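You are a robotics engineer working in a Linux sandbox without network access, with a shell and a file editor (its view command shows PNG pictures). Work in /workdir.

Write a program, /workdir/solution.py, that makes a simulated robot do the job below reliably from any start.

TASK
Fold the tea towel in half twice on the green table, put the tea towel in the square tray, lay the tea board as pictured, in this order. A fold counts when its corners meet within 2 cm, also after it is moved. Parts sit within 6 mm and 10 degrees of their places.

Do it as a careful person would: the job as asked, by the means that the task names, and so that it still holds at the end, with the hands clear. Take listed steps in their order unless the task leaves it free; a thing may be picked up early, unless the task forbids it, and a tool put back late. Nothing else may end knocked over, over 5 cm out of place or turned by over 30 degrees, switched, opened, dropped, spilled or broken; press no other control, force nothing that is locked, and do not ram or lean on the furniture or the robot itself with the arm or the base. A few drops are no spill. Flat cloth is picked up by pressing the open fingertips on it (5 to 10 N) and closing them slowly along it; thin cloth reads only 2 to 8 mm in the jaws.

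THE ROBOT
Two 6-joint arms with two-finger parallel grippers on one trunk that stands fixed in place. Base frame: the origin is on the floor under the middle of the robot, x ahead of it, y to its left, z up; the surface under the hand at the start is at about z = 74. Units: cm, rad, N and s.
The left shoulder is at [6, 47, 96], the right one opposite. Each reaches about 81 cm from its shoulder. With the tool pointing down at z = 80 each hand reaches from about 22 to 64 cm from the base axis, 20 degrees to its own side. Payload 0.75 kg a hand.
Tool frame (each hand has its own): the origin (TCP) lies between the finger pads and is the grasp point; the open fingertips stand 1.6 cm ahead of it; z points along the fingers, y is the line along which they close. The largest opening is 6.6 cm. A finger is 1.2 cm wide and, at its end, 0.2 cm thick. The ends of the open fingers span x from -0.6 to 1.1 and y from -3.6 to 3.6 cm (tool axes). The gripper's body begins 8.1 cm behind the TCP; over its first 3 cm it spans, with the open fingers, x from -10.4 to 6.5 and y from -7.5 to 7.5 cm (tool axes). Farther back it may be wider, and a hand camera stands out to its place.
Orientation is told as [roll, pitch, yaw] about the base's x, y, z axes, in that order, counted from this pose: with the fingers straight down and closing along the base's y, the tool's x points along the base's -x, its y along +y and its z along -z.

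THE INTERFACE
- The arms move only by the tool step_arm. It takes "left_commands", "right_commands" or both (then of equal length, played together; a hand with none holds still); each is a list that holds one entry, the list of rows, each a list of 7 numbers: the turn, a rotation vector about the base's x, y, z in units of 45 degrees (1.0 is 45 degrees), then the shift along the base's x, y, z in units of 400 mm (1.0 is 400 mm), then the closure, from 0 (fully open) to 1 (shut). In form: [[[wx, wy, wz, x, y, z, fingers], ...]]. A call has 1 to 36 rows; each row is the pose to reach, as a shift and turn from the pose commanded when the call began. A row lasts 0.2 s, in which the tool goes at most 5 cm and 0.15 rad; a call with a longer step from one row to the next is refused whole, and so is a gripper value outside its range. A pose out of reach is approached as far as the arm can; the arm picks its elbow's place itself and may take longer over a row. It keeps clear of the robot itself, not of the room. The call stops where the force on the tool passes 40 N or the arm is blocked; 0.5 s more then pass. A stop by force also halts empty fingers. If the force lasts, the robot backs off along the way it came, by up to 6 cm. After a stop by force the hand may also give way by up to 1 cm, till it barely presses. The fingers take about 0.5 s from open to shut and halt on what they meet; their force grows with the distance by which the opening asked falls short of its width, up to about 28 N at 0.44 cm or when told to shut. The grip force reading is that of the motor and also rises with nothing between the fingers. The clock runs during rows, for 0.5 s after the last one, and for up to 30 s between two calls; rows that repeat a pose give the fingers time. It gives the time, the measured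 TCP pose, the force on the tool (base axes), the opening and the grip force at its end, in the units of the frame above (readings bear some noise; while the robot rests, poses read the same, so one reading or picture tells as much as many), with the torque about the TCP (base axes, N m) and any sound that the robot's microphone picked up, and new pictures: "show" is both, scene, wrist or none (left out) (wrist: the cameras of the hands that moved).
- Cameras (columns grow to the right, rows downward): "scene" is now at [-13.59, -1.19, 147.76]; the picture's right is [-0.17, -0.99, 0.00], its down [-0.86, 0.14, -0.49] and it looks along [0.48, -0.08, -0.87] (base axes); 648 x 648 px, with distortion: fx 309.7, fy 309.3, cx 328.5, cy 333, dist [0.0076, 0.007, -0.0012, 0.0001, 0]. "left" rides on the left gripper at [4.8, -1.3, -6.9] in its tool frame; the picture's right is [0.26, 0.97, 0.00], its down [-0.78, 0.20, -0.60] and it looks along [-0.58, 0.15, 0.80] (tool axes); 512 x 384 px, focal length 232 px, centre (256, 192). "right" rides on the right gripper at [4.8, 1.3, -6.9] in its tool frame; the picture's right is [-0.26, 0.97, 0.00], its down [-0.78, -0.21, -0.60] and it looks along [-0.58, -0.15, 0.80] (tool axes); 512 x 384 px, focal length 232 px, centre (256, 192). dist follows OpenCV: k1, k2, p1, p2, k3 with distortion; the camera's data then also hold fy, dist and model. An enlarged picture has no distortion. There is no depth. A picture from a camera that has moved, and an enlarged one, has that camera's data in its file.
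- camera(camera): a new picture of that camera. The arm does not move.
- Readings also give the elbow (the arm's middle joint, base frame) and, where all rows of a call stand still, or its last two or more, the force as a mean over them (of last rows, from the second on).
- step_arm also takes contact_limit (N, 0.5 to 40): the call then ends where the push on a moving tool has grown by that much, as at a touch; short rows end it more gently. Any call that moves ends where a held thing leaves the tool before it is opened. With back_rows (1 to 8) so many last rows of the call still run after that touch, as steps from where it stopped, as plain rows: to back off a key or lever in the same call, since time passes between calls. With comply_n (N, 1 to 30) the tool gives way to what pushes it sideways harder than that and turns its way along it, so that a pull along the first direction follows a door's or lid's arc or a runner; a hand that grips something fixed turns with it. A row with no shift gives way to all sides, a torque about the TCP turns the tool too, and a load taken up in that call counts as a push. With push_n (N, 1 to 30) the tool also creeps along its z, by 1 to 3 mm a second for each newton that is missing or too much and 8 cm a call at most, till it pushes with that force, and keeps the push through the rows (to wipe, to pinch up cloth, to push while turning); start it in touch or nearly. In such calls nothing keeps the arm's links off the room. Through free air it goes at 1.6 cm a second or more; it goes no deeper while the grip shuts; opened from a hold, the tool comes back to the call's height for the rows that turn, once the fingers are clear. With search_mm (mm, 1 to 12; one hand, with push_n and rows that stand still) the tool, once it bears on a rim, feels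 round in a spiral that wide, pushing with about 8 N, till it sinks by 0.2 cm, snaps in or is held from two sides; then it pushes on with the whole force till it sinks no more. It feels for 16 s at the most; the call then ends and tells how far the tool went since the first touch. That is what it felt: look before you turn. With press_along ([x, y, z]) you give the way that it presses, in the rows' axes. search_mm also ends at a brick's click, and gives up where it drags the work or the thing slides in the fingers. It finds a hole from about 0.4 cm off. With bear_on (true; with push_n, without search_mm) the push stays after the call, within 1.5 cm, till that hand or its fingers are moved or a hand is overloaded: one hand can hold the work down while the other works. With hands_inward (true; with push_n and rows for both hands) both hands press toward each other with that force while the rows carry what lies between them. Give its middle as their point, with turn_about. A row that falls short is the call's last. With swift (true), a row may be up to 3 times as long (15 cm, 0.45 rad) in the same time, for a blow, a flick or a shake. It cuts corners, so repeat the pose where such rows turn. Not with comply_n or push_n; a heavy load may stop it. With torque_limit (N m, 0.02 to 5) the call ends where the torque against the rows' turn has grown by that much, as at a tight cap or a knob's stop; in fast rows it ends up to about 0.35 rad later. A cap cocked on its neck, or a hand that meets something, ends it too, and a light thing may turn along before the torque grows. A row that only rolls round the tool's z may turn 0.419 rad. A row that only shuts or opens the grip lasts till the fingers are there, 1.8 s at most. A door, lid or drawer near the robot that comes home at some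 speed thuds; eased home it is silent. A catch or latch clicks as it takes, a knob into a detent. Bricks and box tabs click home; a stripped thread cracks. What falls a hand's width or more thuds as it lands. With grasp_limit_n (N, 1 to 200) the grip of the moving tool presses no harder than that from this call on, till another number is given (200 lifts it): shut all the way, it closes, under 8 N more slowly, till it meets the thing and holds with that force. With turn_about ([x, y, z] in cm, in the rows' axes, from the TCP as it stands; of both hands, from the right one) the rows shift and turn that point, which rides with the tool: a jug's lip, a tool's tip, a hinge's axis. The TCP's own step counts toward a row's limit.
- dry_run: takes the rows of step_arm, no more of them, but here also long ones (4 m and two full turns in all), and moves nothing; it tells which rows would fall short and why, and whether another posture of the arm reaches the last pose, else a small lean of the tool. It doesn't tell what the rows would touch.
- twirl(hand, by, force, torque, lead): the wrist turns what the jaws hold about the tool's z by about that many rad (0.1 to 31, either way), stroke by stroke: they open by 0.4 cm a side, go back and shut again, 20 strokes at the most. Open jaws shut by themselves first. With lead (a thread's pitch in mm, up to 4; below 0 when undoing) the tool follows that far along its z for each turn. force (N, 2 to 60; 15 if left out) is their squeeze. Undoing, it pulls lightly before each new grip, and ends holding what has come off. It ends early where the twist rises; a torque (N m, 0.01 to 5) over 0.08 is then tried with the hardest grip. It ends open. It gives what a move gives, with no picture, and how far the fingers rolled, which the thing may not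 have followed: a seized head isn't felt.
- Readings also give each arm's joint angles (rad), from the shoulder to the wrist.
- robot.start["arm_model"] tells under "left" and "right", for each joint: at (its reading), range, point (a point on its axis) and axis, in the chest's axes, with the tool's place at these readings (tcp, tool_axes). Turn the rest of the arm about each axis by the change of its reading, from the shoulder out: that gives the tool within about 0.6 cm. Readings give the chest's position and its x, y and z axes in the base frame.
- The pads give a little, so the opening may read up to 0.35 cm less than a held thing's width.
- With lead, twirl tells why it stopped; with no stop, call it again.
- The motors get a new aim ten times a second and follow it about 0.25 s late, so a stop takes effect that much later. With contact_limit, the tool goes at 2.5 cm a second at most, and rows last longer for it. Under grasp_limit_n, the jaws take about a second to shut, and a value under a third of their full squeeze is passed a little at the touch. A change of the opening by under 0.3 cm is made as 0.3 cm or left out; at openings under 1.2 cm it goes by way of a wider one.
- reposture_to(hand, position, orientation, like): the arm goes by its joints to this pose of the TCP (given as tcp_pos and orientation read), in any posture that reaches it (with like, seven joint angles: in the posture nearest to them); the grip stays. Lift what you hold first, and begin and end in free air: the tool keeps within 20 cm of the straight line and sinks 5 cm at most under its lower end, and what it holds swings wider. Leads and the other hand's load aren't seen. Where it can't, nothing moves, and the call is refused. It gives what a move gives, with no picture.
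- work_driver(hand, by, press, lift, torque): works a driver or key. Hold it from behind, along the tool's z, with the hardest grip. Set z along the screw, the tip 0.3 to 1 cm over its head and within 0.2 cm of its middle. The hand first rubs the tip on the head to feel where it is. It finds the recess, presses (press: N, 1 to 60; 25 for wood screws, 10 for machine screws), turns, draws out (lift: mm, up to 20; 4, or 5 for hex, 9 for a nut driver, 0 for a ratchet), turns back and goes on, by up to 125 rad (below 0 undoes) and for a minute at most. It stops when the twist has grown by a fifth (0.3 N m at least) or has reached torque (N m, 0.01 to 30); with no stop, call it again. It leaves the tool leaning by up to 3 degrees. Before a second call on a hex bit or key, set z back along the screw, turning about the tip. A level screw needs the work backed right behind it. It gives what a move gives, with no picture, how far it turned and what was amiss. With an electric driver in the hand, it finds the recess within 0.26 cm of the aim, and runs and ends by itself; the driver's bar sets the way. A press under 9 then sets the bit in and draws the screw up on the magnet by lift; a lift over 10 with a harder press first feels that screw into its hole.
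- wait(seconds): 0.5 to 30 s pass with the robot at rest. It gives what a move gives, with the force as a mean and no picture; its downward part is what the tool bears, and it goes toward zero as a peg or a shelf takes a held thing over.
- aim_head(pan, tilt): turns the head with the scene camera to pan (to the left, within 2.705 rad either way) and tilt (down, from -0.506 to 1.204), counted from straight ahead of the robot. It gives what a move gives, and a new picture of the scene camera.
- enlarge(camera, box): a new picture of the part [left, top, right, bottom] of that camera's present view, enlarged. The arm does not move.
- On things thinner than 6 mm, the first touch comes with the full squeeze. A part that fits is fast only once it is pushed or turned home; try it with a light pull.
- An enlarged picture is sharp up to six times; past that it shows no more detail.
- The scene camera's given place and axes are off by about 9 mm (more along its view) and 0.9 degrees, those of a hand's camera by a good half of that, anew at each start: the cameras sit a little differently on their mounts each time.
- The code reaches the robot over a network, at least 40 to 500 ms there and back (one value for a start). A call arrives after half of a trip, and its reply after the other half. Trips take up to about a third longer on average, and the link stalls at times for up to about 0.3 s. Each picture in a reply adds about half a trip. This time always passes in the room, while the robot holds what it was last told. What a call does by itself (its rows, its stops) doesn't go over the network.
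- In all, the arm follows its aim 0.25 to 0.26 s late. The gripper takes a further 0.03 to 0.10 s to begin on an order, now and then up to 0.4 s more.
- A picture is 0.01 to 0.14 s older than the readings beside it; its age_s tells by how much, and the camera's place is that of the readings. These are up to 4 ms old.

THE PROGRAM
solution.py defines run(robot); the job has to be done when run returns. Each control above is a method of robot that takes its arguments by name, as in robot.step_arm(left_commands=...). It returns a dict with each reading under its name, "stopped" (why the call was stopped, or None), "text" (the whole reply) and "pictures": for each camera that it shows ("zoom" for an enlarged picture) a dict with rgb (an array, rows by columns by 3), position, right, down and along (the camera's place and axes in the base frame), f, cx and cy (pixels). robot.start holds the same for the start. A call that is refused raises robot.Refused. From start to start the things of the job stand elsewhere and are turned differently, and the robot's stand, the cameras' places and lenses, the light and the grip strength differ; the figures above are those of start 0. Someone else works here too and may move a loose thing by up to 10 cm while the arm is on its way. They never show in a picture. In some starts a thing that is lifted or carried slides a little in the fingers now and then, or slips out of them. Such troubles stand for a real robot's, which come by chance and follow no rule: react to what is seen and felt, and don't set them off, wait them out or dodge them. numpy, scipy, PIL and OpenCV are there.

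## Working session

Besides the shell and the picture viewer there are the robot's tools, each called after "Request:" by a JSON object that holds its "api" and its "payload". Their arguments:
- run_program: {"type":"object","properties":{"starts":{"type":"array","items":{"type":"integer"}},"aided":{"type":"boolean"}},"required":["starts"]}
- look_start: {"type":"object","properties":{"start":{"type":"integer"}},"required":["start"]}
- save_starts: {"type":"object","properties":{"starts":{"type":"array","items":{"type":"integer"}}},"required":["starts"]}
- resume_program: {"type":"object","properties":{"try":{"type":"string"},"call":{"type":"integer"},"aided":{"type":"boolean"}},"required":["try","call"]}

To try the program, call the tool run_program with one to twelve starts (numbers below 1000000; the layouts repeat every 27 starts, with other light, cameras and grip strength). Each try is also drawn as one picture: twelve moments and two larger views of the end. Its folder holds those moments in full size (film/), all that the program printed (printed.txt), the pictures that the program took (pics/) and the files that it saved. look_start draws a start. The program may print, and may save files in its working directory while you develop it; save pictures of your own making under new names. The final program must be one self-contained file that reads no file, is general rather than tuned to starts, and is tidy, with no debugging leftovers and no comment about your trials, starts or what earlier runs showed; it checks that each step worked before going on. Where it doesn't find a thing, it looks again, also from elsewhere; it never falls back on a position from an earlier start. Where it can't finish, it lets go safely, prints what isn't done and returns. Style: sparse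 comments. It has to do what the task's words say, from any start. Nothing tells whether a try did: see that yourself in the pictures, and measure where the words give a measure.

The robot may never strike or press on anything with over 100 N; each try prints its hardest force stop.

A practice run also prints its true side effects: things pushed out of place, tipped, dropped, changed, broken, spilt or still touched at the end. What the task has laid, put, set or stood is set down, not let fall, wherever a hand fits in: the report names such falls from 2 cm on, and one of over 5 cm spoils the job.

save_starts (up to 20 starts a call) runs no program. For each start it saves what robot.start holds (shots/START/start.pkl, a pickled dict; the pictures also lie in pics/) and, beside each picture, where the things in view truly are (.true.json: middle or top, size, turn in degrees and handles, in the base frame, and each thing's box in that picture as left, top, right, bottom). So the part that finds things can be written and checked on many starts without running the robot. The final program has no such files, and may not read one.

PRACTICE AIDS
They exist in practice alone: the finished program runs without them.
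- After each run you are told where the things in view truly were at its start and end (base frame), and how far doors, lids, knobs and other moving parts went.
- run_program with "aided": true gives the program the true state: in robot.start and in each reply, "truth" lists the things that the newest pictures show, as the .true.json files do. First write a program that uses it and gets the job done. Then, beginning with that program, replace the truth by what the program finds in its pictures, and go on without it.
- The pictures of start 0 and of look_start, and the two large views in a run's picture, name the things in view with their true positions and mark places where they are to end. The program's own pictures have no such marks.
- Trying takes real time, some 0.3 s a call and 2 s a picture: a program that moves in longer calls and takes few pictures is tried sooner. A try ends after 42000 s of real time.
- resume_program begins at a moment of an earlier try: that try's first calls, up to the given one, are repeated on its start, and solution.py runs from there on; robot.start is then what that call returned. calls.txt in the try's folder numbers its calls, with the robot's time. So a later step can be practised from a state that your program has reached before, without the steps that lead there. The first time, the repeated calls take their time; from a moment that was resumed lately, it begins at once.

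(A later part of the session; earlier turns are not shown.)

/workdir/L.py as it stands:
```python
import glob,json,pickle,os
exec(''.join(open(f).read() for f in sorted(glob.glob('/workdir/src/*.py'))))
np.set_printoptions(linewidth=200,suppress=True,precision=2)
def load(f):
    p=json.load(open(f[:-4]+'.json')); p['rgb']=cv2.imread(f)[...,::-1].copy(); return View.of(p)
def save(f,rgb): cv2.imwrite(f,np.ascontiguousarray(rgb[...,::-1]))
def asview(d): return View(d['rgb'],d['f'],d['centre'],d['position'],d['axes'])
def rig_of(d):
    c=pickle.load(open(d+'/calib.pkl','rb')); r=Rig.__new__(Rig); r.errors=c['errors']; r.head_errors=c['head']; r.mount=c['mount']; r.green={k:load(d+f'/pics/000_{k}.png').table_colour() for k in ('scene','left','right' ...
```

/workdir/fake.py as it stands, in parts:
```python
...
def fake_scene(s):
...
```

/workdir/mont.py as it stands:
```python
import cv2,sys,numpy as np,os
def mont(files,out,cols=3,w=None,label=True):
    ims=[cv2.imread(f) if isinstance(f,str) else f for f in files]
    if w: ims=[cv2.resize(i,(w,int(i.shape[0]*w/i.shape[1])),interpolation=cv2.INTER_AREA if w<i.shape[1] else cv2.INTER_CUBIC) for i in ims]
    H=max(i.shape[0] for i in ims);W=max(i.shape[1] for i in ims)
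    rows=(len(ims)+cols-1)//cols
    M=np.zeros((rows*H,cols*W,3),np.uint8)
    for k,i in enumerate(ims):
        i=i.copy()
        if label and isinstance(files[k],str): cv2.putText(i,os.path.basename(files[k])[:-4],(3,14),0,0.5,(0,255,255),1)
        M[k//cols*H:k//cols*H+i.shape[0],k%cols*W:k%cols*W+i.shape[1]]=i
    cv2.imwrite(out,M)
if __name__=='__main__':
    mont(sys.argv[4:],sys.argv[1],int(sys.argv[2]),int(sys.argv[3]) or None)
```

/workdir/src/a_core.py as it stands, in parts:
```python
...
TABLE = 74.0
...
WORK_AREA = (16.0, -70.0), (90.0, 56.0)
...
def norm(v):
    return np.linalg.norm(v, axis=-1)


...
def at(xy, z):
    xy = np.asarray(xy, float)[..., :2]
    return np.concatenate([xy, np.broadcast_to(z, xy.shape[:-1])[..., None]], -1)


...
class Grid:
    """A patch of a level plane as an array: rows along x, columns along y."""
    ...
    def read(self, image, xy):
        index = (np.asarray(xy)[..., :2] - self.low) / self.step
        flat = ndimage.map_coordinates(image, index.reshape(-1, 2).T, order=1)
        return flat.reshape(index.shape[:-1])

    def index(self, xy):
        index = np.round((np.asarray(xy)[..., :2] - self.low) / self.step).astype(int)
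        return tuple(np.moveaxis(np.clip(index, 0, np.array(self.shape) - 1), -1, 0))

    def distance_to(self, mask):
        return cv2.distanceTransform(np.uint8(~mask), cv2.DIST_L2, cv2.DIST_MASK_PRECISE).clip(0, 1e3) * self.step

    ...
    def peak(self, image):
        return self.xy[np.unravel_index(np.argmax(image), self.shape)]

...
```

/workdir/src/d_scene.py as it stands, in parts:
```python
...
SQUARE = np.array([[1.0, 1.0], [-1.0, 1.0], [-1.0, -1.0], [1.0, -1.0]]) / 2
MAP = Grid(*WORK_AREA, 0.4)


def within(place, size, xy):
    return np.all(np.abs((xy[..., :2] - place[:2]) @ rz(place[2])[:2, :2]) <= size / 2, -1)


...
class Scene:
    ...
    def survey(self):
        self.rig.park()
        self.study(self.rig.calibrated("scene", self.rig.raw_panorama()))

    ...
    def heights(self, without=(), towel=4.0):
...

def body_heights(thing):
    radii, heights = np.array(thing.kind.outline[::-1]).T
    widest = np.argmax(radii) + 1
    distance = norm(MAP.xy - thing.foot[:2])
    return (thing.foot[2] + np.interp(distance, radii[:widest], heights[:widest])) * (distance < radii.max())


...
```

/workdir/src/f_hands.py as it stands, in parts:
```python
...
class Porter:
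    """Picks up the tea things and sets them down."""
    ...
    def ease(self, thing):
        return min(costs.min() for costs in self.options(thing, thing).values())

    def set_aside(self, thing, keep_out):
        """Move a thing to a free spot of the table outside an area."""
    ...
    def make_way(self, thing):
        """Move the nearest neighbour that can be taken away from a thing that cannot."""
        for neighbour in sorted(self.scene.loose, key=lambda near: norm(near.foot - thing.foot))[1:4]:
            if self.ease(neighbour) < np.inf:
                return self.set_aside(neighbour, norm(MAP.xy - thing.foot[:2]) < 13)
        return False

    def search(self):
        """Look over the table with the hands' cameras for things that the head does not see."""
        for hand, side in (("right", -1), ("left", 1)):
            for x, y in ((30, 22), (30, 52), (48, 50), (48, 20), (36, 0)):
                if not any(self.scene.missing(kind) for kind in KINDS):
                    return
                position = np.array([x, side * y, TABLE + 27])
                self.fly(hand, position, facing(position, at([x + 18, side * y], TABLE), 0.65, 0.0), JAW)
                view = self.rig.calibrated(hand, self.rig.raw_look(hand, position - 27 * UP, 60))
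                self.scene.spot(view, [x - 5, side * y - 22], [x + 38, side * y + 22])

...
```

View /workdir/start0/pics/000_scene.png

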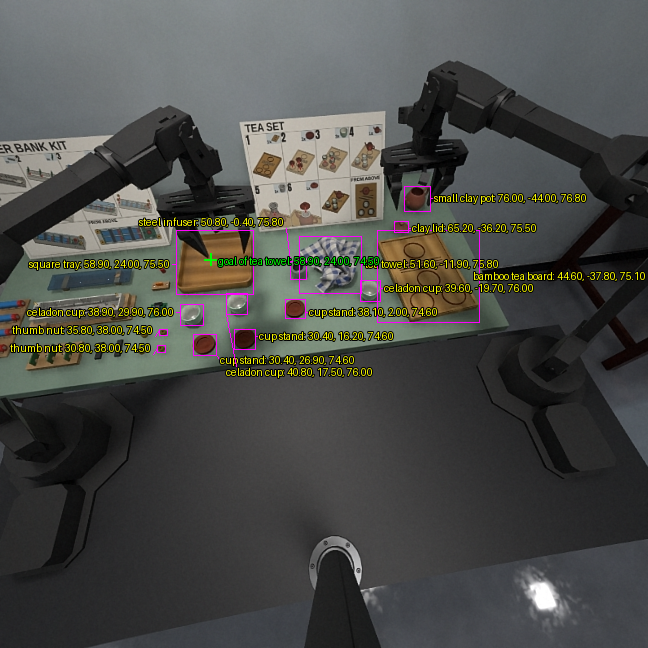

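```bash
cd /workdir && ls runs | head -80; ls runs/006_start0 runs/006_start0/pics; cat exp/lib0.py; cat plans.py; cat shots/0/pics/000_scene.true.json | python3 -c "
import json,sys
d=json.load(sys.stdin)
for t in (d if isinstance(d,list) else d.get('things',d)):
    if 'towel' in t['name'] or 'tray' in t['name']: print(t)
"
```

```text
002_start1
004_start0
005_start1
006_start0
007_start2
007_start3
007_start6
007_start9
008_start1
008_start10
008_start11
008_start12
008_start13
008_start15
008_start17
008_start19
008_start20
008_start22
008_start4
008_start7
009_start16
009_start25
010_start0
010_start10
010_start19
010_start4
011_start0
011_start10
011_start4
012_start10
013_start0
013_start10
013_start19
013_start4
runs/006_start0:
calls.txt
film
film.png
pics
printed.txt
solution.py

runs/006_start0/pics:
000_left.json
000_left.png
000_right.json
000_right.png
000_scene.json
000_scene.png
002_scene.json
002_scene.png
003_zoom.json
003_zoom.png
011_zoom.json
011_zoom.png
012_right.json
012_right.png
014_zoom.json
014_zoom.png
015_right.json
015_right.png
017_zoom.json
017_zoom.png
020_zoom.json
020_zoom.png
023_zoom.json
023_zoom.png
import numpy as np, time, json, pickle
from scipy.spatial.transform import Rotation as Rot
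R0=np.diag([-1.,1,-1])
SH={'left':np.array([6,47,96.]),'right':np.array([6,-47,96.])}
def rv(v): return Rot.from_rotvec(v).as_matrix()
def tool(yaw,lean=0.,toward=0.):
    return rv(lean*np.array([np.sin(toward),-np.cos(toward),0]))@rv([0,0,yaw])@R0
def bearing(h,p): return np.arctan2(p[1]-SH[h][1],p[0]-SH[h][0])
def need_lean(h,p,lim=58.):
    b=bearing(h,p)
    for l in np.arange(0,1.2,0.02):
        w=np.array(p)-20*tool(0,l,b)[:,2]
        if np.linalg.norm(w-SH[h])<lim: return l
    return 1.2
def proj(p, X):
    d=np.array(X)-p['position']
    return p['cx']+p['f']*d@p['right']/(d@p['along']), p['cy']+p['f']*d@p['down']/(d@p['along'])
class B:
    def __init__(s,robot):
        s.r=robot; s.last=robot.start; s.g={h:(0. if s.last[h+'_opening']>6 else 1. if s.last[h+'_opening']<1.2 else 1-s.last[h+'_opening']/6.6) for h in SH}; s.t0=time.time(); s.scene=robot.start['pictures'].get('scene')
    def p(s,h): return np.array(s.last[h+'_tcp_pos'])
    def R(s,h): return Rot.from_euler('xyz',s.last[h+'_orientation']).as_matrix()@R0
    def path(s,goals,speed=3.,turn=.12,n=None,**kw):
        # goals: hand -> list of (p,R,g)
        K=len(next(iter(goals.values())))
        cur={h:(s.p(h),s.R(h),s.g[h]) for h in goals}
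        tr={h:[] for h in goals}
        for k in range(K):
            nx={h:tuple(c if g is None else (np.array(g,float) if i<2 else g) for i,(c,g) in enumerate(zip(cur[h],goals[h][k]))) for h in goals}
            w={h:Rot.from_matrix(nx[h][1]@cur[h][1].T).as_rotvec() for h in goals}
            m=n or max(1,*[int(np.ceil(max(np.linalg.norm(nx[h][0]-cur[h][0])/speed,np.linalg.norm(w[h])/turn))) for h in goals])
            for h in goals:
                for i in range(1,m+1):
                    a=i/m
                    tr[h].append((cur[h][0]+a*(nx[h][0]-cur[h][0]),rv(a*w[h])@cur[h][1],cur[h][2]+a*(nx[h][2]-cur[h][2])))
            cur=nx
        base={h:(s.p(h),s.R(h)) for h in goals}
        N=len(next(iter(tr.values())))
        for a in range(0,N,36):
            args={}
            for h in goals:
                args[h+'_commands']=[[[*(Rot.from_matrix(R@base[h][1].T).as_rotvec()/(np.pi/4)).tolist(),*((p-base[h][0])/40).tolist(),float(np.clip(g,0,1))] for p,R,g in tr[h][a:a+36]]]
                base[h]=tr[h][min(a+36,N)-1][:2]; s.g[h]=tr[h][min(a+36,N)-1][2]
            s.last=s.r.step_arm(**args,**kw)
            if s.last['stopped']: print('STOP',s.last['stopped']); break
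        return s.last
    def go(s,h,p=None,R=None,g=None,**kw): return s.path({h:[(p,R,g)]},**kw)
    def say(s,h,tag=''):
        l=s.last; print(tag,'t',l['time_s'],'rt %.0f'%(time.time()-s.t0),h,l[h+'_tcp_pos'],l[h+'_orientation'],'F',l[h+'_ft_force'],'open',l[h+'_opening'],l[h+'_grip_force'],flush=True)
    def head(s,pan,tilt):
        s.last=s.r.aim_head(pan=pan,tilt=tilt); s.scene=s.last['pictures']['scene']; return s.last
    def zoom(s,X,h=65):
        if s.scene is None: s.scene=s.r.camera(camera='scene')['pictures']['scene']
        u,v=proj(s.scene,X); q=s.r.enlarge(camera='scene',box=[int(u-h),int(v-h),int(u+h),int(v+h)])
        for t in q.get('truth',[]):
            if t['name']=='tea towel': print('   towel',t['own_corners'],t['lies_open'],t['top_z'],{k:v for k,v in t.items() if k not in('own_corners','lies_open','top_z','corners','name','box')}); s.towel=t
        return q
    def pinch(s,h,xy,yaw,w=4.,lean=None,push=6,z=74.,nclose=8,hover=7):
        p=np.array([*xy,z+1.6])
        l=need_lean(h,p) if lean is None else lean
        R=tool(yaw,l,bearing(h,p))
        tip=np.array([*xy,z])
        s.go(h,tip-1.6*R[:,2]+[0,0,hover],R,1-w/6.6); s.go(h,tip-1.6*R[:,2]+[0,0,2.5],R)
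        s.say(h,'hover')
        s.go(h,tip-1.6*R[:,2]+[0,0,-2],R,speed=.4,contact_limit=5); s.say(h,'touch')
        s.go(h,n=4,push_n=push,press_along=[0,0,-1]); s.say(h,'push')
        s.go(h,g=1,n=nclose,push_n=push,press_along=[0,0,-1]); s.say(h,'shut')
from L import *
def things(s): return json.load(open(sorted(glob.glob(f'/workdir/shots/{s}/pics/*scene.true.json'))[0]))['things']
def draw(T,tag):
    S=3.0; W,H=int(130*S),int(80*S); im=np.full((H,W,3),255,np.uint8)
    px=lambda p:(int((58-p[1])*S),int((94-p[0])*S))
    def rect(c,size,yaw,col,th=1):
        P=on_board([c[0],c[1],np.radians(yaw)],np.array([[1,1],[1,-1],[-1,-1],[-1,1]])*np.array(size[:2])/2)
        cv2.polylines(im,[np.array([px(p) for p in P])],True,col,th)
    for t in T:
        n=t['name']
        if n=='green table': rect(t['top'],t['size'],t['yaw'],(0,160,0))
        elif n=='basket': rect(t['top'],t['size'],t['yaw'],(200,120,0),2)
        elif 'board' in n: rect(t['centre'],t['size'],t['yaw'],(140,90,0),2)
        elif 'towel' in n:
            cv2.polylines(im,[np.array([px(p) for p in t['own_corners']])],True,(0,0,255),1)
        elif 'pot' in n: rect(t['centre'],t['size'],t['yaw'],(200,60,30),2)
        else: cv2.circle(im,px(t['centre']),int(t['size'][0]/2*S),{'cup stand':(130,0,0),'celadon cup':(0,200,120),'steel infuser':(90,90,90),'clay lid':(255,110,60)}.get(n,(0,0,0)),-1)
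    for h in HANDS:
        for r in (60,71): cv2.circle(im,px(SHOULDER[h]),int(r*S),(200,200,200),1)
    cv2.putText(im,tag,(4,16),0,.6,(0,0,0),2); cv2.rectangle(im,(0,0),(W-1,H-1),(0,0,0))
    return im
if __name__=='__main__':
    ims=[draw(things(s),str(s)) for s in range(27)]+[np.zeros((240,390,3),np.uint8)]
    save('pics/a.png',np.vstack([np.hstack(ims[i:i+4]) for i in range(0,28,4)]))
{'name': 'tea towel', 'centre': [51.6, -11.9, 75.8], 'corners': [[42.4, -7.1, 74.1], [45.0, -16.1, 77.6], [60.3, -21.6, 74.9], [60.4, -1.5, 74.1]], 'top_z': 79.7, 'own_corners': [[45.7, -4.6, 74.1], [46.5, -14.3, 74.1], [60.8, -20.5, 74.1], [60.4, -1.5, 74.1]], 'lies_open': 0.34, 'box': [299, 236, 361, 293]}
{'name': 'square tray', 'centre': [58.9, 24.0, 75.5], 'size': [21.5, 21.5, 3.0], 'yaw': -91.0, 'tilt': 0, 'foot_top_z': [74.0, 77.0], 'box': [176, 230, 253, 294]}
```

```bash
cd /workdir && python3 plans.py; ls -la pics | head -40
```

```text
total 16260
drwxr-xr-x 2 agent agent    4096 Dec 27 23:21 .
drwxr-xr-x 9 agent agent    4096 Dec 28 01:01 ..
-rw-r--r-- 1 agent agent  259393 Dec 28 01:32 a.png
-rw-r--r-- 1 agent agent 4685191 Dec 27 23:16 all0.png
-rw-r--r-- 1 agent agent 4911217 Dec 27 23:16 all1.png
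-rw-r--r-- 1 agent agent 4715139 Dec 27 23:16 all2.png
-rw-r--r-- 1 agent agent 2056719 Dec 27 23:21 b.png
```

View /workdir/pics/a.png

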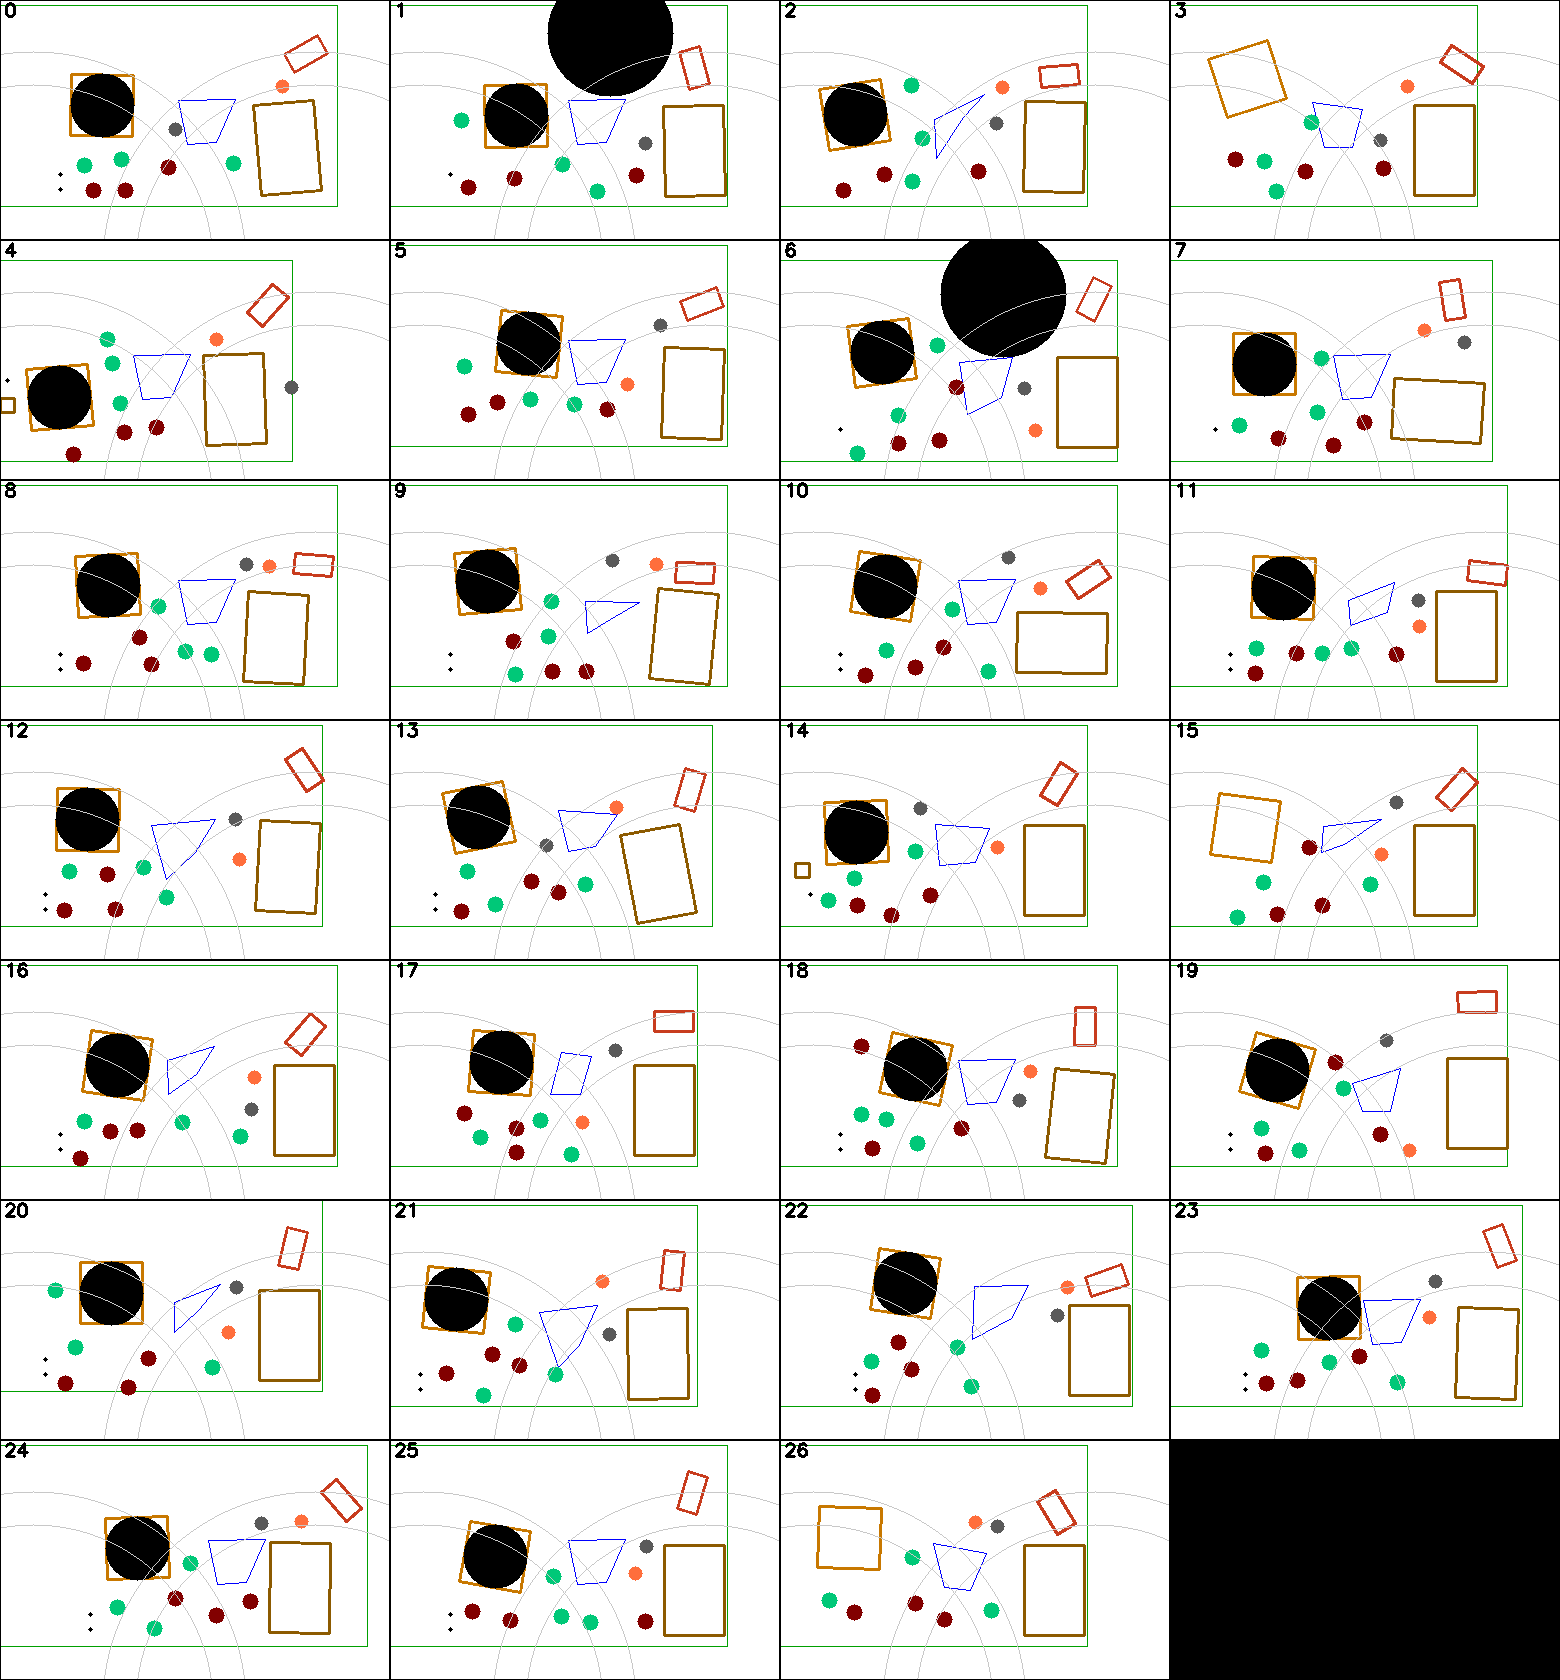

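```bash
cd /workdir && python3 mont.py pics/b.png 4 480 runs/006_start0/pics/0{03,11,14,17,20,23}_zoom.png runs/006_start0/pics/01{2,5}_right.png; cat runs/006_start0/printed.txt | head -50; tail -30 runs/006_start0/solution.py
```

```text
   towel [[45.7, -4.6, 74.1], [46.5, -14.3, 74.1], [60.8, -20.5, 74.1], [60.4, -1.5, 74.1]] 0.34 79.7 {'centre': [51.6, -11.9, 75.8]}
hover t 9.8 rt 23 right [58.7, -18.55, 78.13] [-0.01, -0.114, 0.605] F [-14.9, -8.7, 2.5] open 3.9 0.1
STOP stopped in row 9 (right hand): the force on the tool changed by as much as was asked; the commanded pose now lies on the row's line, as far along as the tool got
touch t 12.3 rt 38 right [59.04, -18.31, 75.91] [-0.011, -0.129, 0.599] F [-4.2, -1.7, 1.1] open 3.87 0.1
push t 13.8 rt 53 right [59.16, -18.22, 75.9] [-0.011, -0.136, 0.601] F [-11.5, -6.8, 6.3] open 3.9 0.1
shut t 18.9 rt 102 right [59.62, -18.1, 75.88] [-0.018, -0.157, 0.602] F [9.4, 5.2, 10.8] open 0.21 28.0
time_s: 18.9
left_tcp_pos: [30.3, 44.88, 105.22]
left_orientation: [-0.005, 0.014, 0.0]
left_ft_force: [-1.3, 0.4, -1.7]
left_mean force: [-1.47, 0.13, -1.1]
left_torque: [-0.04, -0.08, 0.01]
left_opening: 6.6
left_grip_force: 0.0
left_joint angles: [0.082, -0.372, 0.0, 1.972, 0.005, 1.553, 0.082]
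left_elbow: [0.71, 47.4, 126.1]
right_tcp_pos: [59.62, -18.1, 75.88]
right_orientation: [-0.018, -0.157, 0.602]
right_ft_force: [9.4, 5.2, 10.8]
right_mean force: [-0.69, -0.58, 9.41]
right_torque: [-0.19, 0.33, -0.03]
right_opening: 0.21
right_grip_force: 28.0
right_joint angles: [0.494, 1.079, 0.0, 0.806, -0.002, 1.1, -0.106]
right_elbow: [31.8, -33.11, 104.9]
right joints allow a turn about the tool's z of: [3.142, -2.967]
chest position: [-0.03, 0.02, 96.0]
chest axes: [[1.0, 0.0, 0.0003], [0.0, 1.0, -0.0001], [-0.0003, 0.0001, 1.0]]
head pan, tilt: [-0.099, 0.848]
   towel [[45.7, -4.7, 74.1], [46.5, -14.3, 74.1], [60.6, -18.7, 74.0], [60.4, -1.5, 74.1]] 0.35 79.2 {'centre': [52.0, -12.2, 75.7]}
 t 20.9 rt 123 right [58.52, -18.67, 80.1] [-0.01, -0.093, 0.601] F [-2.7, -1.5, -4.7] open 0.21 28.0
   towel [[45.7, -4.7, 74.1], [46.5, -14.3, 74.1], [59.1, -19.4, 77.4], [60.5, -1.5, 74.1]] 0.35 79.6 {'centre': [51.7, -12.2, 76.0]}
 t 23.9 rt 146 right [53.44, -13.76, 101.21] [-0.016, -0.138, 0.602] F [-4.1, -3.7, -0.3] open 0.21 28.4
   towel [[44.5, -5.6, 74.1], [45.9, -15.8, 76.1], [54.1, -14.4, 98.4], [62.9, -13.9, 78.9]] 0.15 100.4 {'centre': [52.7, -12.4, 84.6]}
 t 26.4 rt 164 right [50.65, -13.52, 116.55] [-0.004, -0.473, 0.602] F [9.0, 6.4, 5.1] open 0.21 27.4
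   towel [[50.4, -9.5, 81.3], [47.0, -13.3, 90.3], [52.1, -13.6, 113.7], [53.6, -6.2, 93.7]] 0.1 115.6 {'centre': [51.7, -12.8, 99.0]}
 t 30.4 rt 185 right [50.69, -13.47, 116.34] [-0.003, -0.47, 0.604] F [8.6, 6.2, 5.0] open 0.21 27.9
   towel [[50.3, -8.3, 81.5], [46.2, -12.5, 90.5], [52.1, -13.6, 113.8], [52.8, -5.8, 93.9]] 0.11 115.6 {'centre': [51.4, -12.4, 99.0]}
        if s.scene is None: s.scene=s.r.camera(camera='scene')['pictures']['scene']
        u,v=proj(s.scene,X); q=s.r.enlarge(camera='scene',box=[int(u-h),int(v-h),int(u+h),int(v+h)])
        for t in q.get('truth',[]):
            if t['name']=='tea towel': print('   towel',t['own_corners'],t['lies_open'],t['top_z'],{k:v for k,v in t.items() if k not in('own_corners','lies_open','top_z','corners','name','box')}); s.towel=t
        return q
    def pinch(s,h,xy,yaw,w=4.,lean=None,push=6,z=74.,nclose=8,hover=7):
        p=np.array([*xy,z+1.6])
        l=need_lean(h,p) if lean is None else lean
        R=tool(yaw,l,bearing(h,p))
        tip=np.array([*xy,z])
        s.go(h,tip-1.6*R[:,2]+[0,0,hover],R,1-w/6.6); s.go(h,tip-1.6*R[:,2]+[0,0,2.5],R)
        s.say(h,'hover')
        s.go(h,tip-1.6*R[:,2]+[0,0,-2],R,speed=.4,contact_limit=5); s.say(h,'touch')
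        s.go(h,n=4,push_n=push,press_along=[0,0,-1]); s.say(h,'push')
        s.go(h,g=1,n=nclose,push_n=push,press_along=[0,0,-1]); s.say(h,'shut')
def run(robot):
    b=B(robot)
    b.path({'left':[([30,45,105],None,0)],'right':[([40,-40,100],None,0)]})
    b.head(-0.1,0.85)
    b.zoom([51,-12,76])
    b.pinch('right',(59,-18.5),0.6)
    print(b.last['text'])
    b.zoom([59,-18,76],30)
    robot.camera(camera='right')
    p=b.p('right')
    b.go('right',p+[0,0,8]); b.say('right'); b.zoom([51,-12,80])
    robot.camera(camera='right')
    b.go('right',[52,-14,100]); b.say('right'); b.zoom([51,-12,85])
    b.go('right',[50,-14,118],tool(0.6,0.5,0.6)); b.say('right'); b.zoom([51,-12,95],90)
    b.last=robot.wait(seconds=3); b.say('right'); b.zoom([51,-12,95],90)
```

View /workdir/pics/b.png

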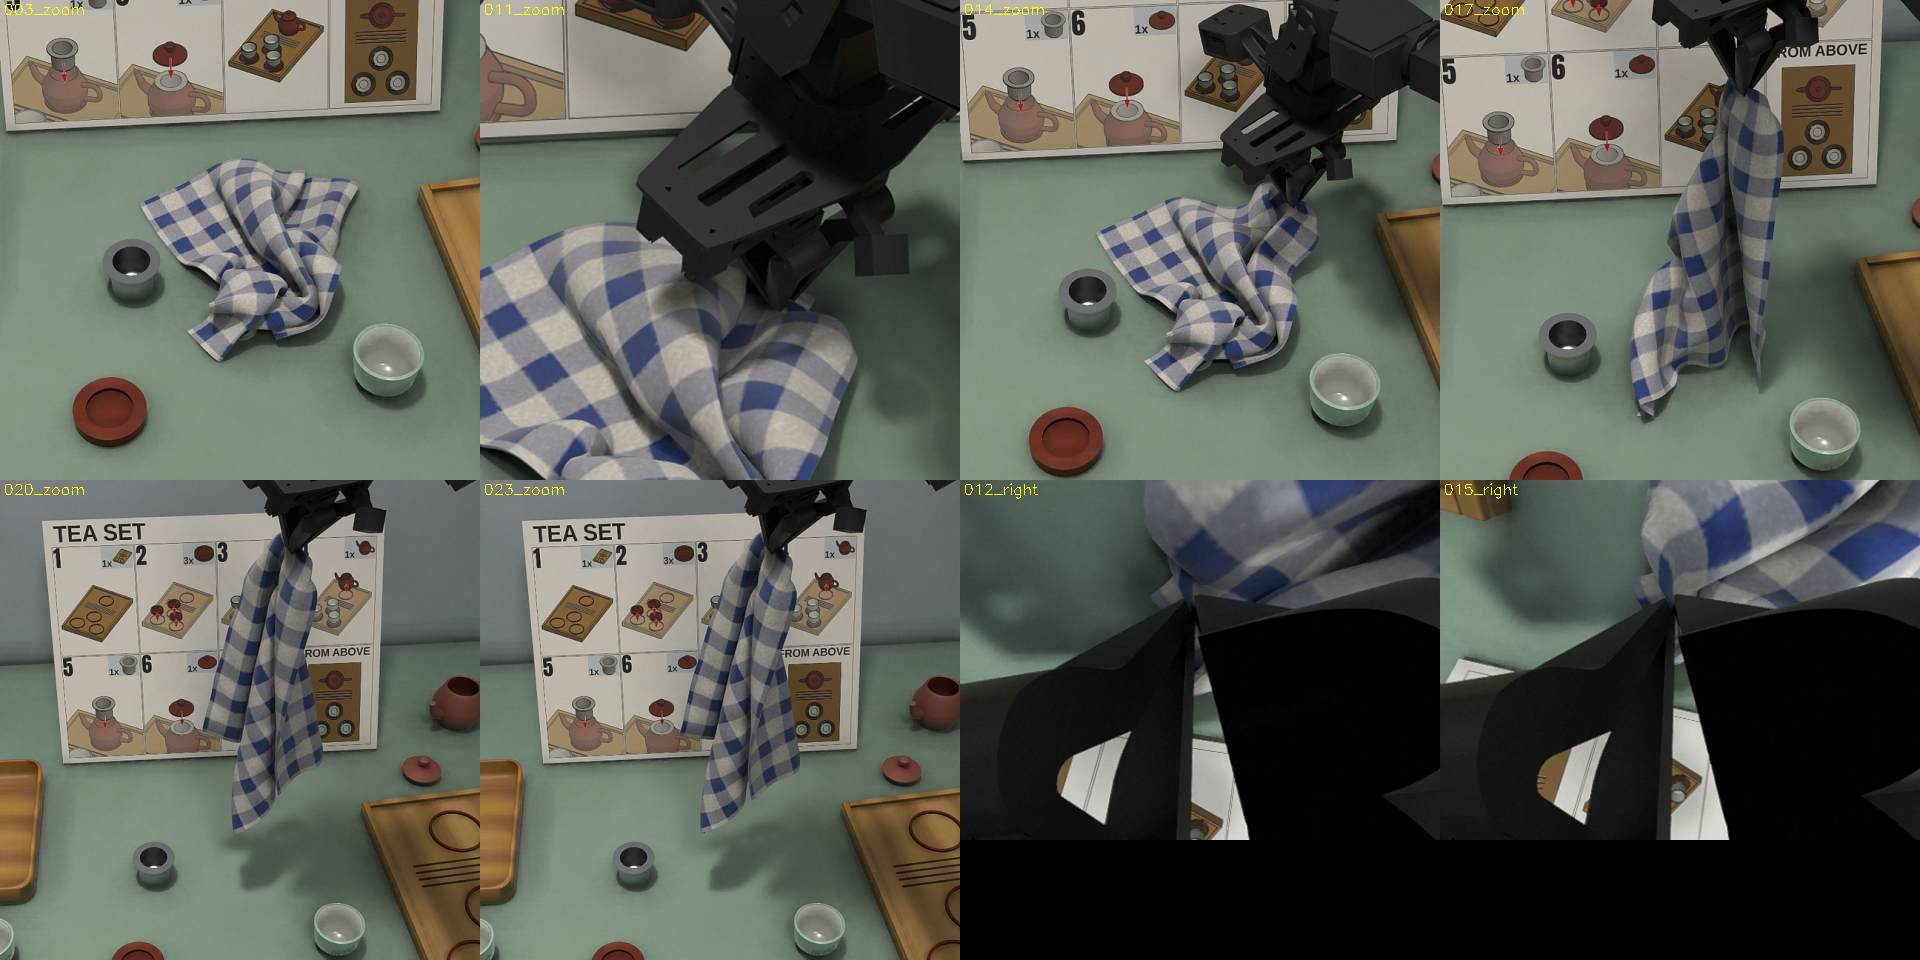

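```bash
cd /workdir && cat fake.py; python3 -c "import torch" ; python3 -c "import sklearn"; python3 -c "import cv2,scipy,numpy;print(cv2.__version__,scipy.__version__,numpy.__version__)"; cat runs/013_start4/log.txt | tail -40
```

```text
from L import *
from plans import things
import time
KN={'cup stand':STAND,'celadon cup':CUP,'small clay pot':POT,'steel infuser':INFUSER,'clay lid':LID}
def fake_scene(s):
    T=things(s); S=Scene.__new__(Scene); S.loose=[]; S.laid=[]; S.clutter=np.full(MAP.shape,TABLE)
    for t in T:
        n=t['name']; c=t.get('centre',t.get('top')); pl=np.array([c[0],c[1],np.radians(t.get('yaw',0))])
        if n in KN: S.loose.append(Thing(KN[n],at(c,TABLE),pl[2] if 'pot' in n else 0.))
        elif n=='basket': S.tray=pl
        elif 'tea board' in n: S.board=pl
        elif n=='green table': S.ground=within(pl,np.array(t['size'])+[0,2.5],MAP.xy); tab=c
        elif 'towel' in n:
            S.towel=fill_hull(np.zeros(MAP.shape,np.uint8),np.stack(MAP.index(np.array(t['corners']+t['own_corners'])),-1)[:,::-1])>0
    S.clutter[(MAP.xy[...,0]>tab[0]+14)&(MAP.xy[...,1]>tab[1]-44)&(MAP.xy[...,1]<tab[1]-2)]=TABLE+30
    S.clutter[(MAP.xy[...,1]>tab[1]+23)]=TABLE+2
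    return S
def goals(b):
    G=[Thing(STAND,at(on_board(b,r),DECK)) for r in STAND_RINGS]; G.sort(key=lambda g:g.foot[1])
    G+=[Thing(CUP,g.foot+.8*UP) for g in G]; p=at(on_board(b,POT_RING),DECK)
    return G+[Thing(POT,p,b[2]),Thing(INFUSER,p+2.25*UP),Thing(LID,p+5.3*UP)]
if __name__=='__main__':
  for s in range(27):
    t0=time.time(); S=fake_scene(s); S.towel[:]=False; P=Porter(None,S); out=[]
    for g in goals(S.board):
        c=[t for t in S.loose if t.kind is g.kind]
        if not c: out.append('MISSING'); continue
        t=min(c,key=lambda t:norm(t.foot-g.foot)); o=''
        for k in range(4):
            stop,pl=P.next_leg(t,g) or (None,None)
            if stop is None: o+='FAIL'; break
            r=carry_route(S,t,stop,pl); o+=f'{pl.hand[0]}{np.degrees(pl.lean):.0f}({pl.cost:.1f},h{max(x[0][2] for x in r)-grasp_pose(Thing(t.kind,at([0,0],TABLE)),pl.lean,0)[0][2]:.0f},s{max(strain(pl.hand,*x[:2]) for x in r):.1f})'; t.foot,t.yaw=stop.foot,stop.yaw
            if stop is g: break
        S.loose.remove(t); S.laid.append(t); out.append(g.kind.name[-3:]+':'+o)
    print(s,' '.join(out),round(time.time()-t0),flush=True)
4.12.0 1.16.1 2.3.5
#153-168 t=230.3 rt=418 carry cup stand[22.8  33.76 74.  ]y0.00p0.62 cup stand[28.  2. 74.]y0.00p0.00 <left c0.3 l0 320>300> -> False
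   #174 observe cup stand exp [22.8  33.76 74.  ] seen-exp [-0.08 -0.08  0.  ] true-exp [-0.1 -0.1  0. ] tilt 0 proof 0.90 yaw 0.00 open 6.59
      go [22.72 33.68 78.05] err [-0.12  0.31  3.31]
      go [22.72 33.68 77.45] err [-0.14  0.34  3.86]
      go [22.72 33.68 77.05] err [-0.16  0.37  4.24]
      go [22.72 33.68 78.95] err [-0.19  0.38  2.33]
      go [22.72 33.68 78.05] err [-0.2   0.39  3.22]
      go [22.72 33.68 77.45] err [-0.22  0.4   3.81]
      go [22.72 33.68 77.05] err [-0.22  0.4   4.21]
      go [22.72 33.68 78.95] err [-0.22  0.39  2.3 ]
      go [22.72 33.68 78.05] err [-0.22  0.38  3.19]
      go [22.72 33.68 77.45] err [-0.23  0.38  3.78]
      go [22.72 33.68 77.05] err [-0.23  0.38  4.18]
      go [22.72 33.68 76.05] err [-0.24  0.38  5.17]
      go [22.72 33.68 76.05] err [-0.24  0.38  5.17]
#174-187 t=250.4 rt=452 approach left [22.72 33.68 76.05] . [-0. -0.  1.] 0.70 0.20 -> False
#172-188 t=252.8 rt=456 take cup stand[22.8  33.76 74.  ]y0.00p0.61 <left c0.3 l0 320>300> -> False
#172-188 t=252.8 rt=456 carry cup stand[22.8  33.76 74.  ]y0.00p0.61 cup stand[28.  2. 74.]y0.00p0.00 <left c0.3 l0 320>300> -> False
Traceback (most recent call last):
  File "solution.py", line 1401, in run
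    try: Porter(rig,scene).lay_board()
         ~~~~~~~~~~~~~~~~~~~~~~~~~~~^^
  File "solution.py", line 1307, in lay_board
    stands = [self.lay(STAND, lambda: Thing(STAND, at(on_board(scene.board, ring), DECK))) for ring in rings]
              ~~~~~~~~^^^^^^^^^^^^^^^^^^^^^^^^^^^^^^^^^^^^^^^^^^^^^^^^^^^^^^^^^^^^^^^^^^^^
  File "solution.py", line 1356, in g
    r=f(self,*a,**k)
  File "solution.py", line 1302, in lay
    raise Trouble(f"a {kind.name} could not be put in its place")
<run_path>.Trouble: a cup stand could not be put in its place

FINAL cup stand [54.7  7.5] off 55.21 [74.0, 75.2] tilt 0 yaw 
FINAL celadon cup [ 37.27 -11.58] off 39.03 [74.0, 78.0] tilt 0 yaw 
FINAL cup stand [-0.14  0.23] off 0.27 [75.6, 76.8] tilt 0 yaw 
FINAL celadon cup [35.76 -3.42] off 35.92 [74.0, 78.0] tilt 0 yaw 
FINAL cup stand [0.15 0.06] off 0.16 [75.6, 76.8] tilt 0 yaw 
FINAL celadon cup [33.53 10.06] off 35.00 [74.0, 78.0] tilt 0 yaw 
FINAL small clay pot [ -6.99 -21.01] off 22.14 [74.0, 79.6] tilt 0 yaw 46.0
FINAL steel infuser [-13.83   6.65] off 15.34 [74.0, 77.5] tilt 0 yaw 
FINAL clay lid [  0.9  -10.21] off 10.25 [74.0, 77.0] tilt 0 yaw Traceback (most recent call last):
  File "<string>", line 1, in <module>
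    import torch
ModuleNotFoundError: No module named 'torch'
Traceback (most recent call last):
  File "<string>", line 1, in <module>
    import sklearn
ModuleNotFoundError: No module named 'sklearn'
```

```bash
cd /workdir && python3 - <<'EOF'
import re
p='src/d_scene.py'; s=open(p).read()
s=s.replace('''

def body_heights(thing):''','''
    def folding_place(self):
        """The middle of the patch of table that suits both hands best and needs the least clearing."""
        window = tuple(int(side / MAP.step) | 1 for side in FOLDING_SIZE[::-1])
        blocked = (self.heights(self.loose, towel=0) > TABLE) | ~self.ground
        cost = 300 * (1 - cv2.blur(np.float32(~blocked), window, borderType=cv2.BORDER_CONSTANT))
        cost += 0.2 * np.abs(MAP.xy[..., 0] - 44) + 0.1 * np.abs(MAP.xy[..., 1])
        for thing in self.loose:
            cost += 0.5 * within(at(thing.foot, 0.0), FOLDING_SIZE + 2 * thing.kind.span, MAP.xy)
        return MAP.peak(-cv2.GaussianBlur(cost, (0, 0), 1.5))


def body_heights(thing):''')
s=s.replace('''MAP = Grid(*WORK_AREA, 0.4)
''','''FOLDING_SIZE = np.array([36.0, 33.0])
MAP = Grid(*WORK_AREA, 0.4)
''')
open(p,'w').write(s)
p='src/f_hands.py'; s=open(p).read()
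s=s.replace('''    def search(self):''','''    def clear(self, area):
        """Take the tea things off an area of the table."""
        for _ in range(16):
            gap = MAP.distance_to(area)
            inside = [thing for thing in self.scene.loose if gap[MAP.index(thing.foot)] < thing.kind.span - 0.3]
            if not inside:
                return
            thing = min(inside, key=self.ease)
            if self.ease(thing) < np.inf:
                self.set_aside(thing, area)
            elif not self.make_way(thing):
                return
            self.scene.survey()

    def search(self):''')
open(p,'w').write(s)
EOF
cat > fz.py <<'EOF'
from fake import *
import sys
ims=[]
def vis(S,area,tag,old):
    h=S.heights(); im=np.zeros(MAP.shape+(3,),np.uint8); im[S.ground]=(170,210,170); im[area]=(230,240,200); im[h>TABLE]=np.stack([np.clip(160-(h-TABLE)*25,0,255)]*3,-1)[h>TABLE]
    im=np.ascontiguousarray(im[::-1,::-1]); px=lambda p:(MAP.shape[1]-1-int(MAP.index(p)[1]),MAP.shape[0]-1-int(MAP.index(p)[0]))
    for t,o in old:
        if norm(t.foot-o)>1: cv2.line(im,px(o),px(t.foot),(255,0,0),1)
    cv2.putText(im,tag,(4,16),0,.5,(255,255,255),1); return im
for s in range(27):
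    t0=time.time(); S=fake_scene(s); P=Porter(None,S); S.survey=lambda:None; out=[]
    def carry(t,p,pl): out.append(f'{t.kind.name[-3:]}:{pl.hand[0]}{np.degrees(pl.lean):.0f}({pl.cost:.1f})'); t.foot=p.foot; return True
    P.carry=carry; old=[(t,t.foot.copy()) for t in S.loose]
    c=S.folding_place(); area=within(at(c,0.),FOLDING_SIZE,MAP.xy); P.clear(area)
    left=[t.kind.name for t in S.loose if MAP.distance_to(area)[MAP.index(t.foot)]<t.kind.span-.3]
    print(s,c,out,'LEFT' if left else '',left,round(time.time()-t0),flush=True); ims.append(vis(S,area,str(s),old))
ims.append(0*ims[0]); save('pics/a.png',np.vstack([np.hstack(ims[i:i+4]) for i in range(0,28,4)]))
EOF
python3 fz.py
```

```text
0 [44.  -4.4] ['cup:r0(0.0)', 'and:l0(0.1)', 'ser:l30(1.7)']  [] 1
1 [ 44.  -12.8] ['and:r0(0.8)', 'ser:r0(0.5)', 'cup:r20(1.1)', 'cup:l0(0.4)']  [] 2
2 [43.6  0. ] ['cup:l0(0.0)', 'and:l20(2.0)', 'cup:l0(0.0)', 'ser:r0(0.4)']  [] 2
3 [44.  0.] ['ser:l45(3.1)', 'and:l0(0.1)', 'and:l30(3.3)', 'cup:l10(0.6)']  [] 2
4 [44.   7.6] ['cup:l0(0.2)', 'cup:l0(0.0)', 'and:l0(0.1)', 'and:r10(0.9)', 'cup:l30(1.7)']  [] 2
5 [ 43.6 -15.6] ['cup:l10(0.8)', 'lid:r0(0.2)', 'and:l38(3.6)']  [] 1
6 [44.  -4.8] ['and:l0(0.0)', 'and:l20(2.0)', 'cup:l30(2.4)']  [] 1
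7 [48.4 -0.4] ['cup:l0(0.0)', 'and:r0(0.0)', 'cup:l20(1.2)']  [] 1
8 [44.  -6.4] ['cup:l30(1.9)', 'and:l0(0.0)', 'cup:l10(0.7)', 'and:l0(0.0)', 'cup:r38(2.6)']  [] 3
9 [44. -4.] ['and:l0(0.1)', 'cup:l0(0.0)', 'and:l10(1.1)', 'cup:l20(1.5)']  [] 2
10 [43.6 -4. ] ['and:l0(0.1)', 'and:l0(0.1)', 'cup:r0(0.2)', 'cup:l20(1.7)']  [] 2
11 [44.  -8.4] ['lid:r0(0.2)', 'cup:l0(0.0)', 'cup:l10(0.6)', 'and:r10(0.9)', 'ser:r20(1.1)']  [] 2
12 [44.  -0.8] ['cup:l0(0.0)', 'cup:l0(0.0)']  [] 1
13 [43.6 -1.2] ['cup:r0(0.0)', 'and:l0(0.0)', 'and:l0(0.0)', 'ser:l20(1.2)']  [] 2
14 [43.6  0. ] ['and:l0(0.0)', 'cup:l0(0.1)', 'lid:r10(0.5)']  [] 1
15 [44.  0.] ['cup:l30(1.8)', 'and:l0(0.0)', 'lid:r10(0.5)', 'and:l0(0.7)']  [] 2
16 [44.  -9.6] ['cup:r10(0.5)', 'ser:r0(0.0)', 'lid:r10(0.5)', 'cup:l10(0.8)']  [] 2
17 [43.6 -6.4] ['lid:l20(1.2)', 'cup:l0(0.0)', 'cup:l0(0.0)']  [] 1
18 [ 43.6 -14.4] ['ser:r0(0.0)', 'lid:r0(0.2)', 'and:l10(0.9)']  [] 1
19 [44.  -7.6] ['and:r0(0.0)', 'lid:r0(0.0)', 'cup:l30(1.7)', 'and:l30(4.1)']  [] 2
20 [48.4 -7.6] ['and:l0(0.0)', 'cup:l38(2.2)', 'lid:r20(1.1)', 'ser:r30(1.6)']  [] 2
21 [44.  -3.6] ['ser:r0(0.2)', 'cup:l0(0.0)', 'and:l0(0.0)']  [] 1
22 [ 44.  -11.2] ['cup:l10(0.6)', 'cup:l20(1.2)']  [] 1
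23 [ 43.6 -20.8] ['and:r0(0.1)', 'lid:r0(0.2)', 'cup:r38(2.6)']  [] 1
24 [ 44.  -15.2] ['and:r0(0.0)', 'and:r0(0.0)', 'and:l10(0.9)', 'cup:r30(1.8)']  [] 2
25 [44.  -6.4] ['lid:r0(0.0)', 'cup:l0(0.0)', 'cup:r0(0.0)', 'cup:l10(1.0)']  [] 2
26 [43.6  0. ] ['cup:l30(2.0)', 'and:l0(0.0)', 'and:l0(0.0)', 'cup:l10(0.6)']  [] 2
```

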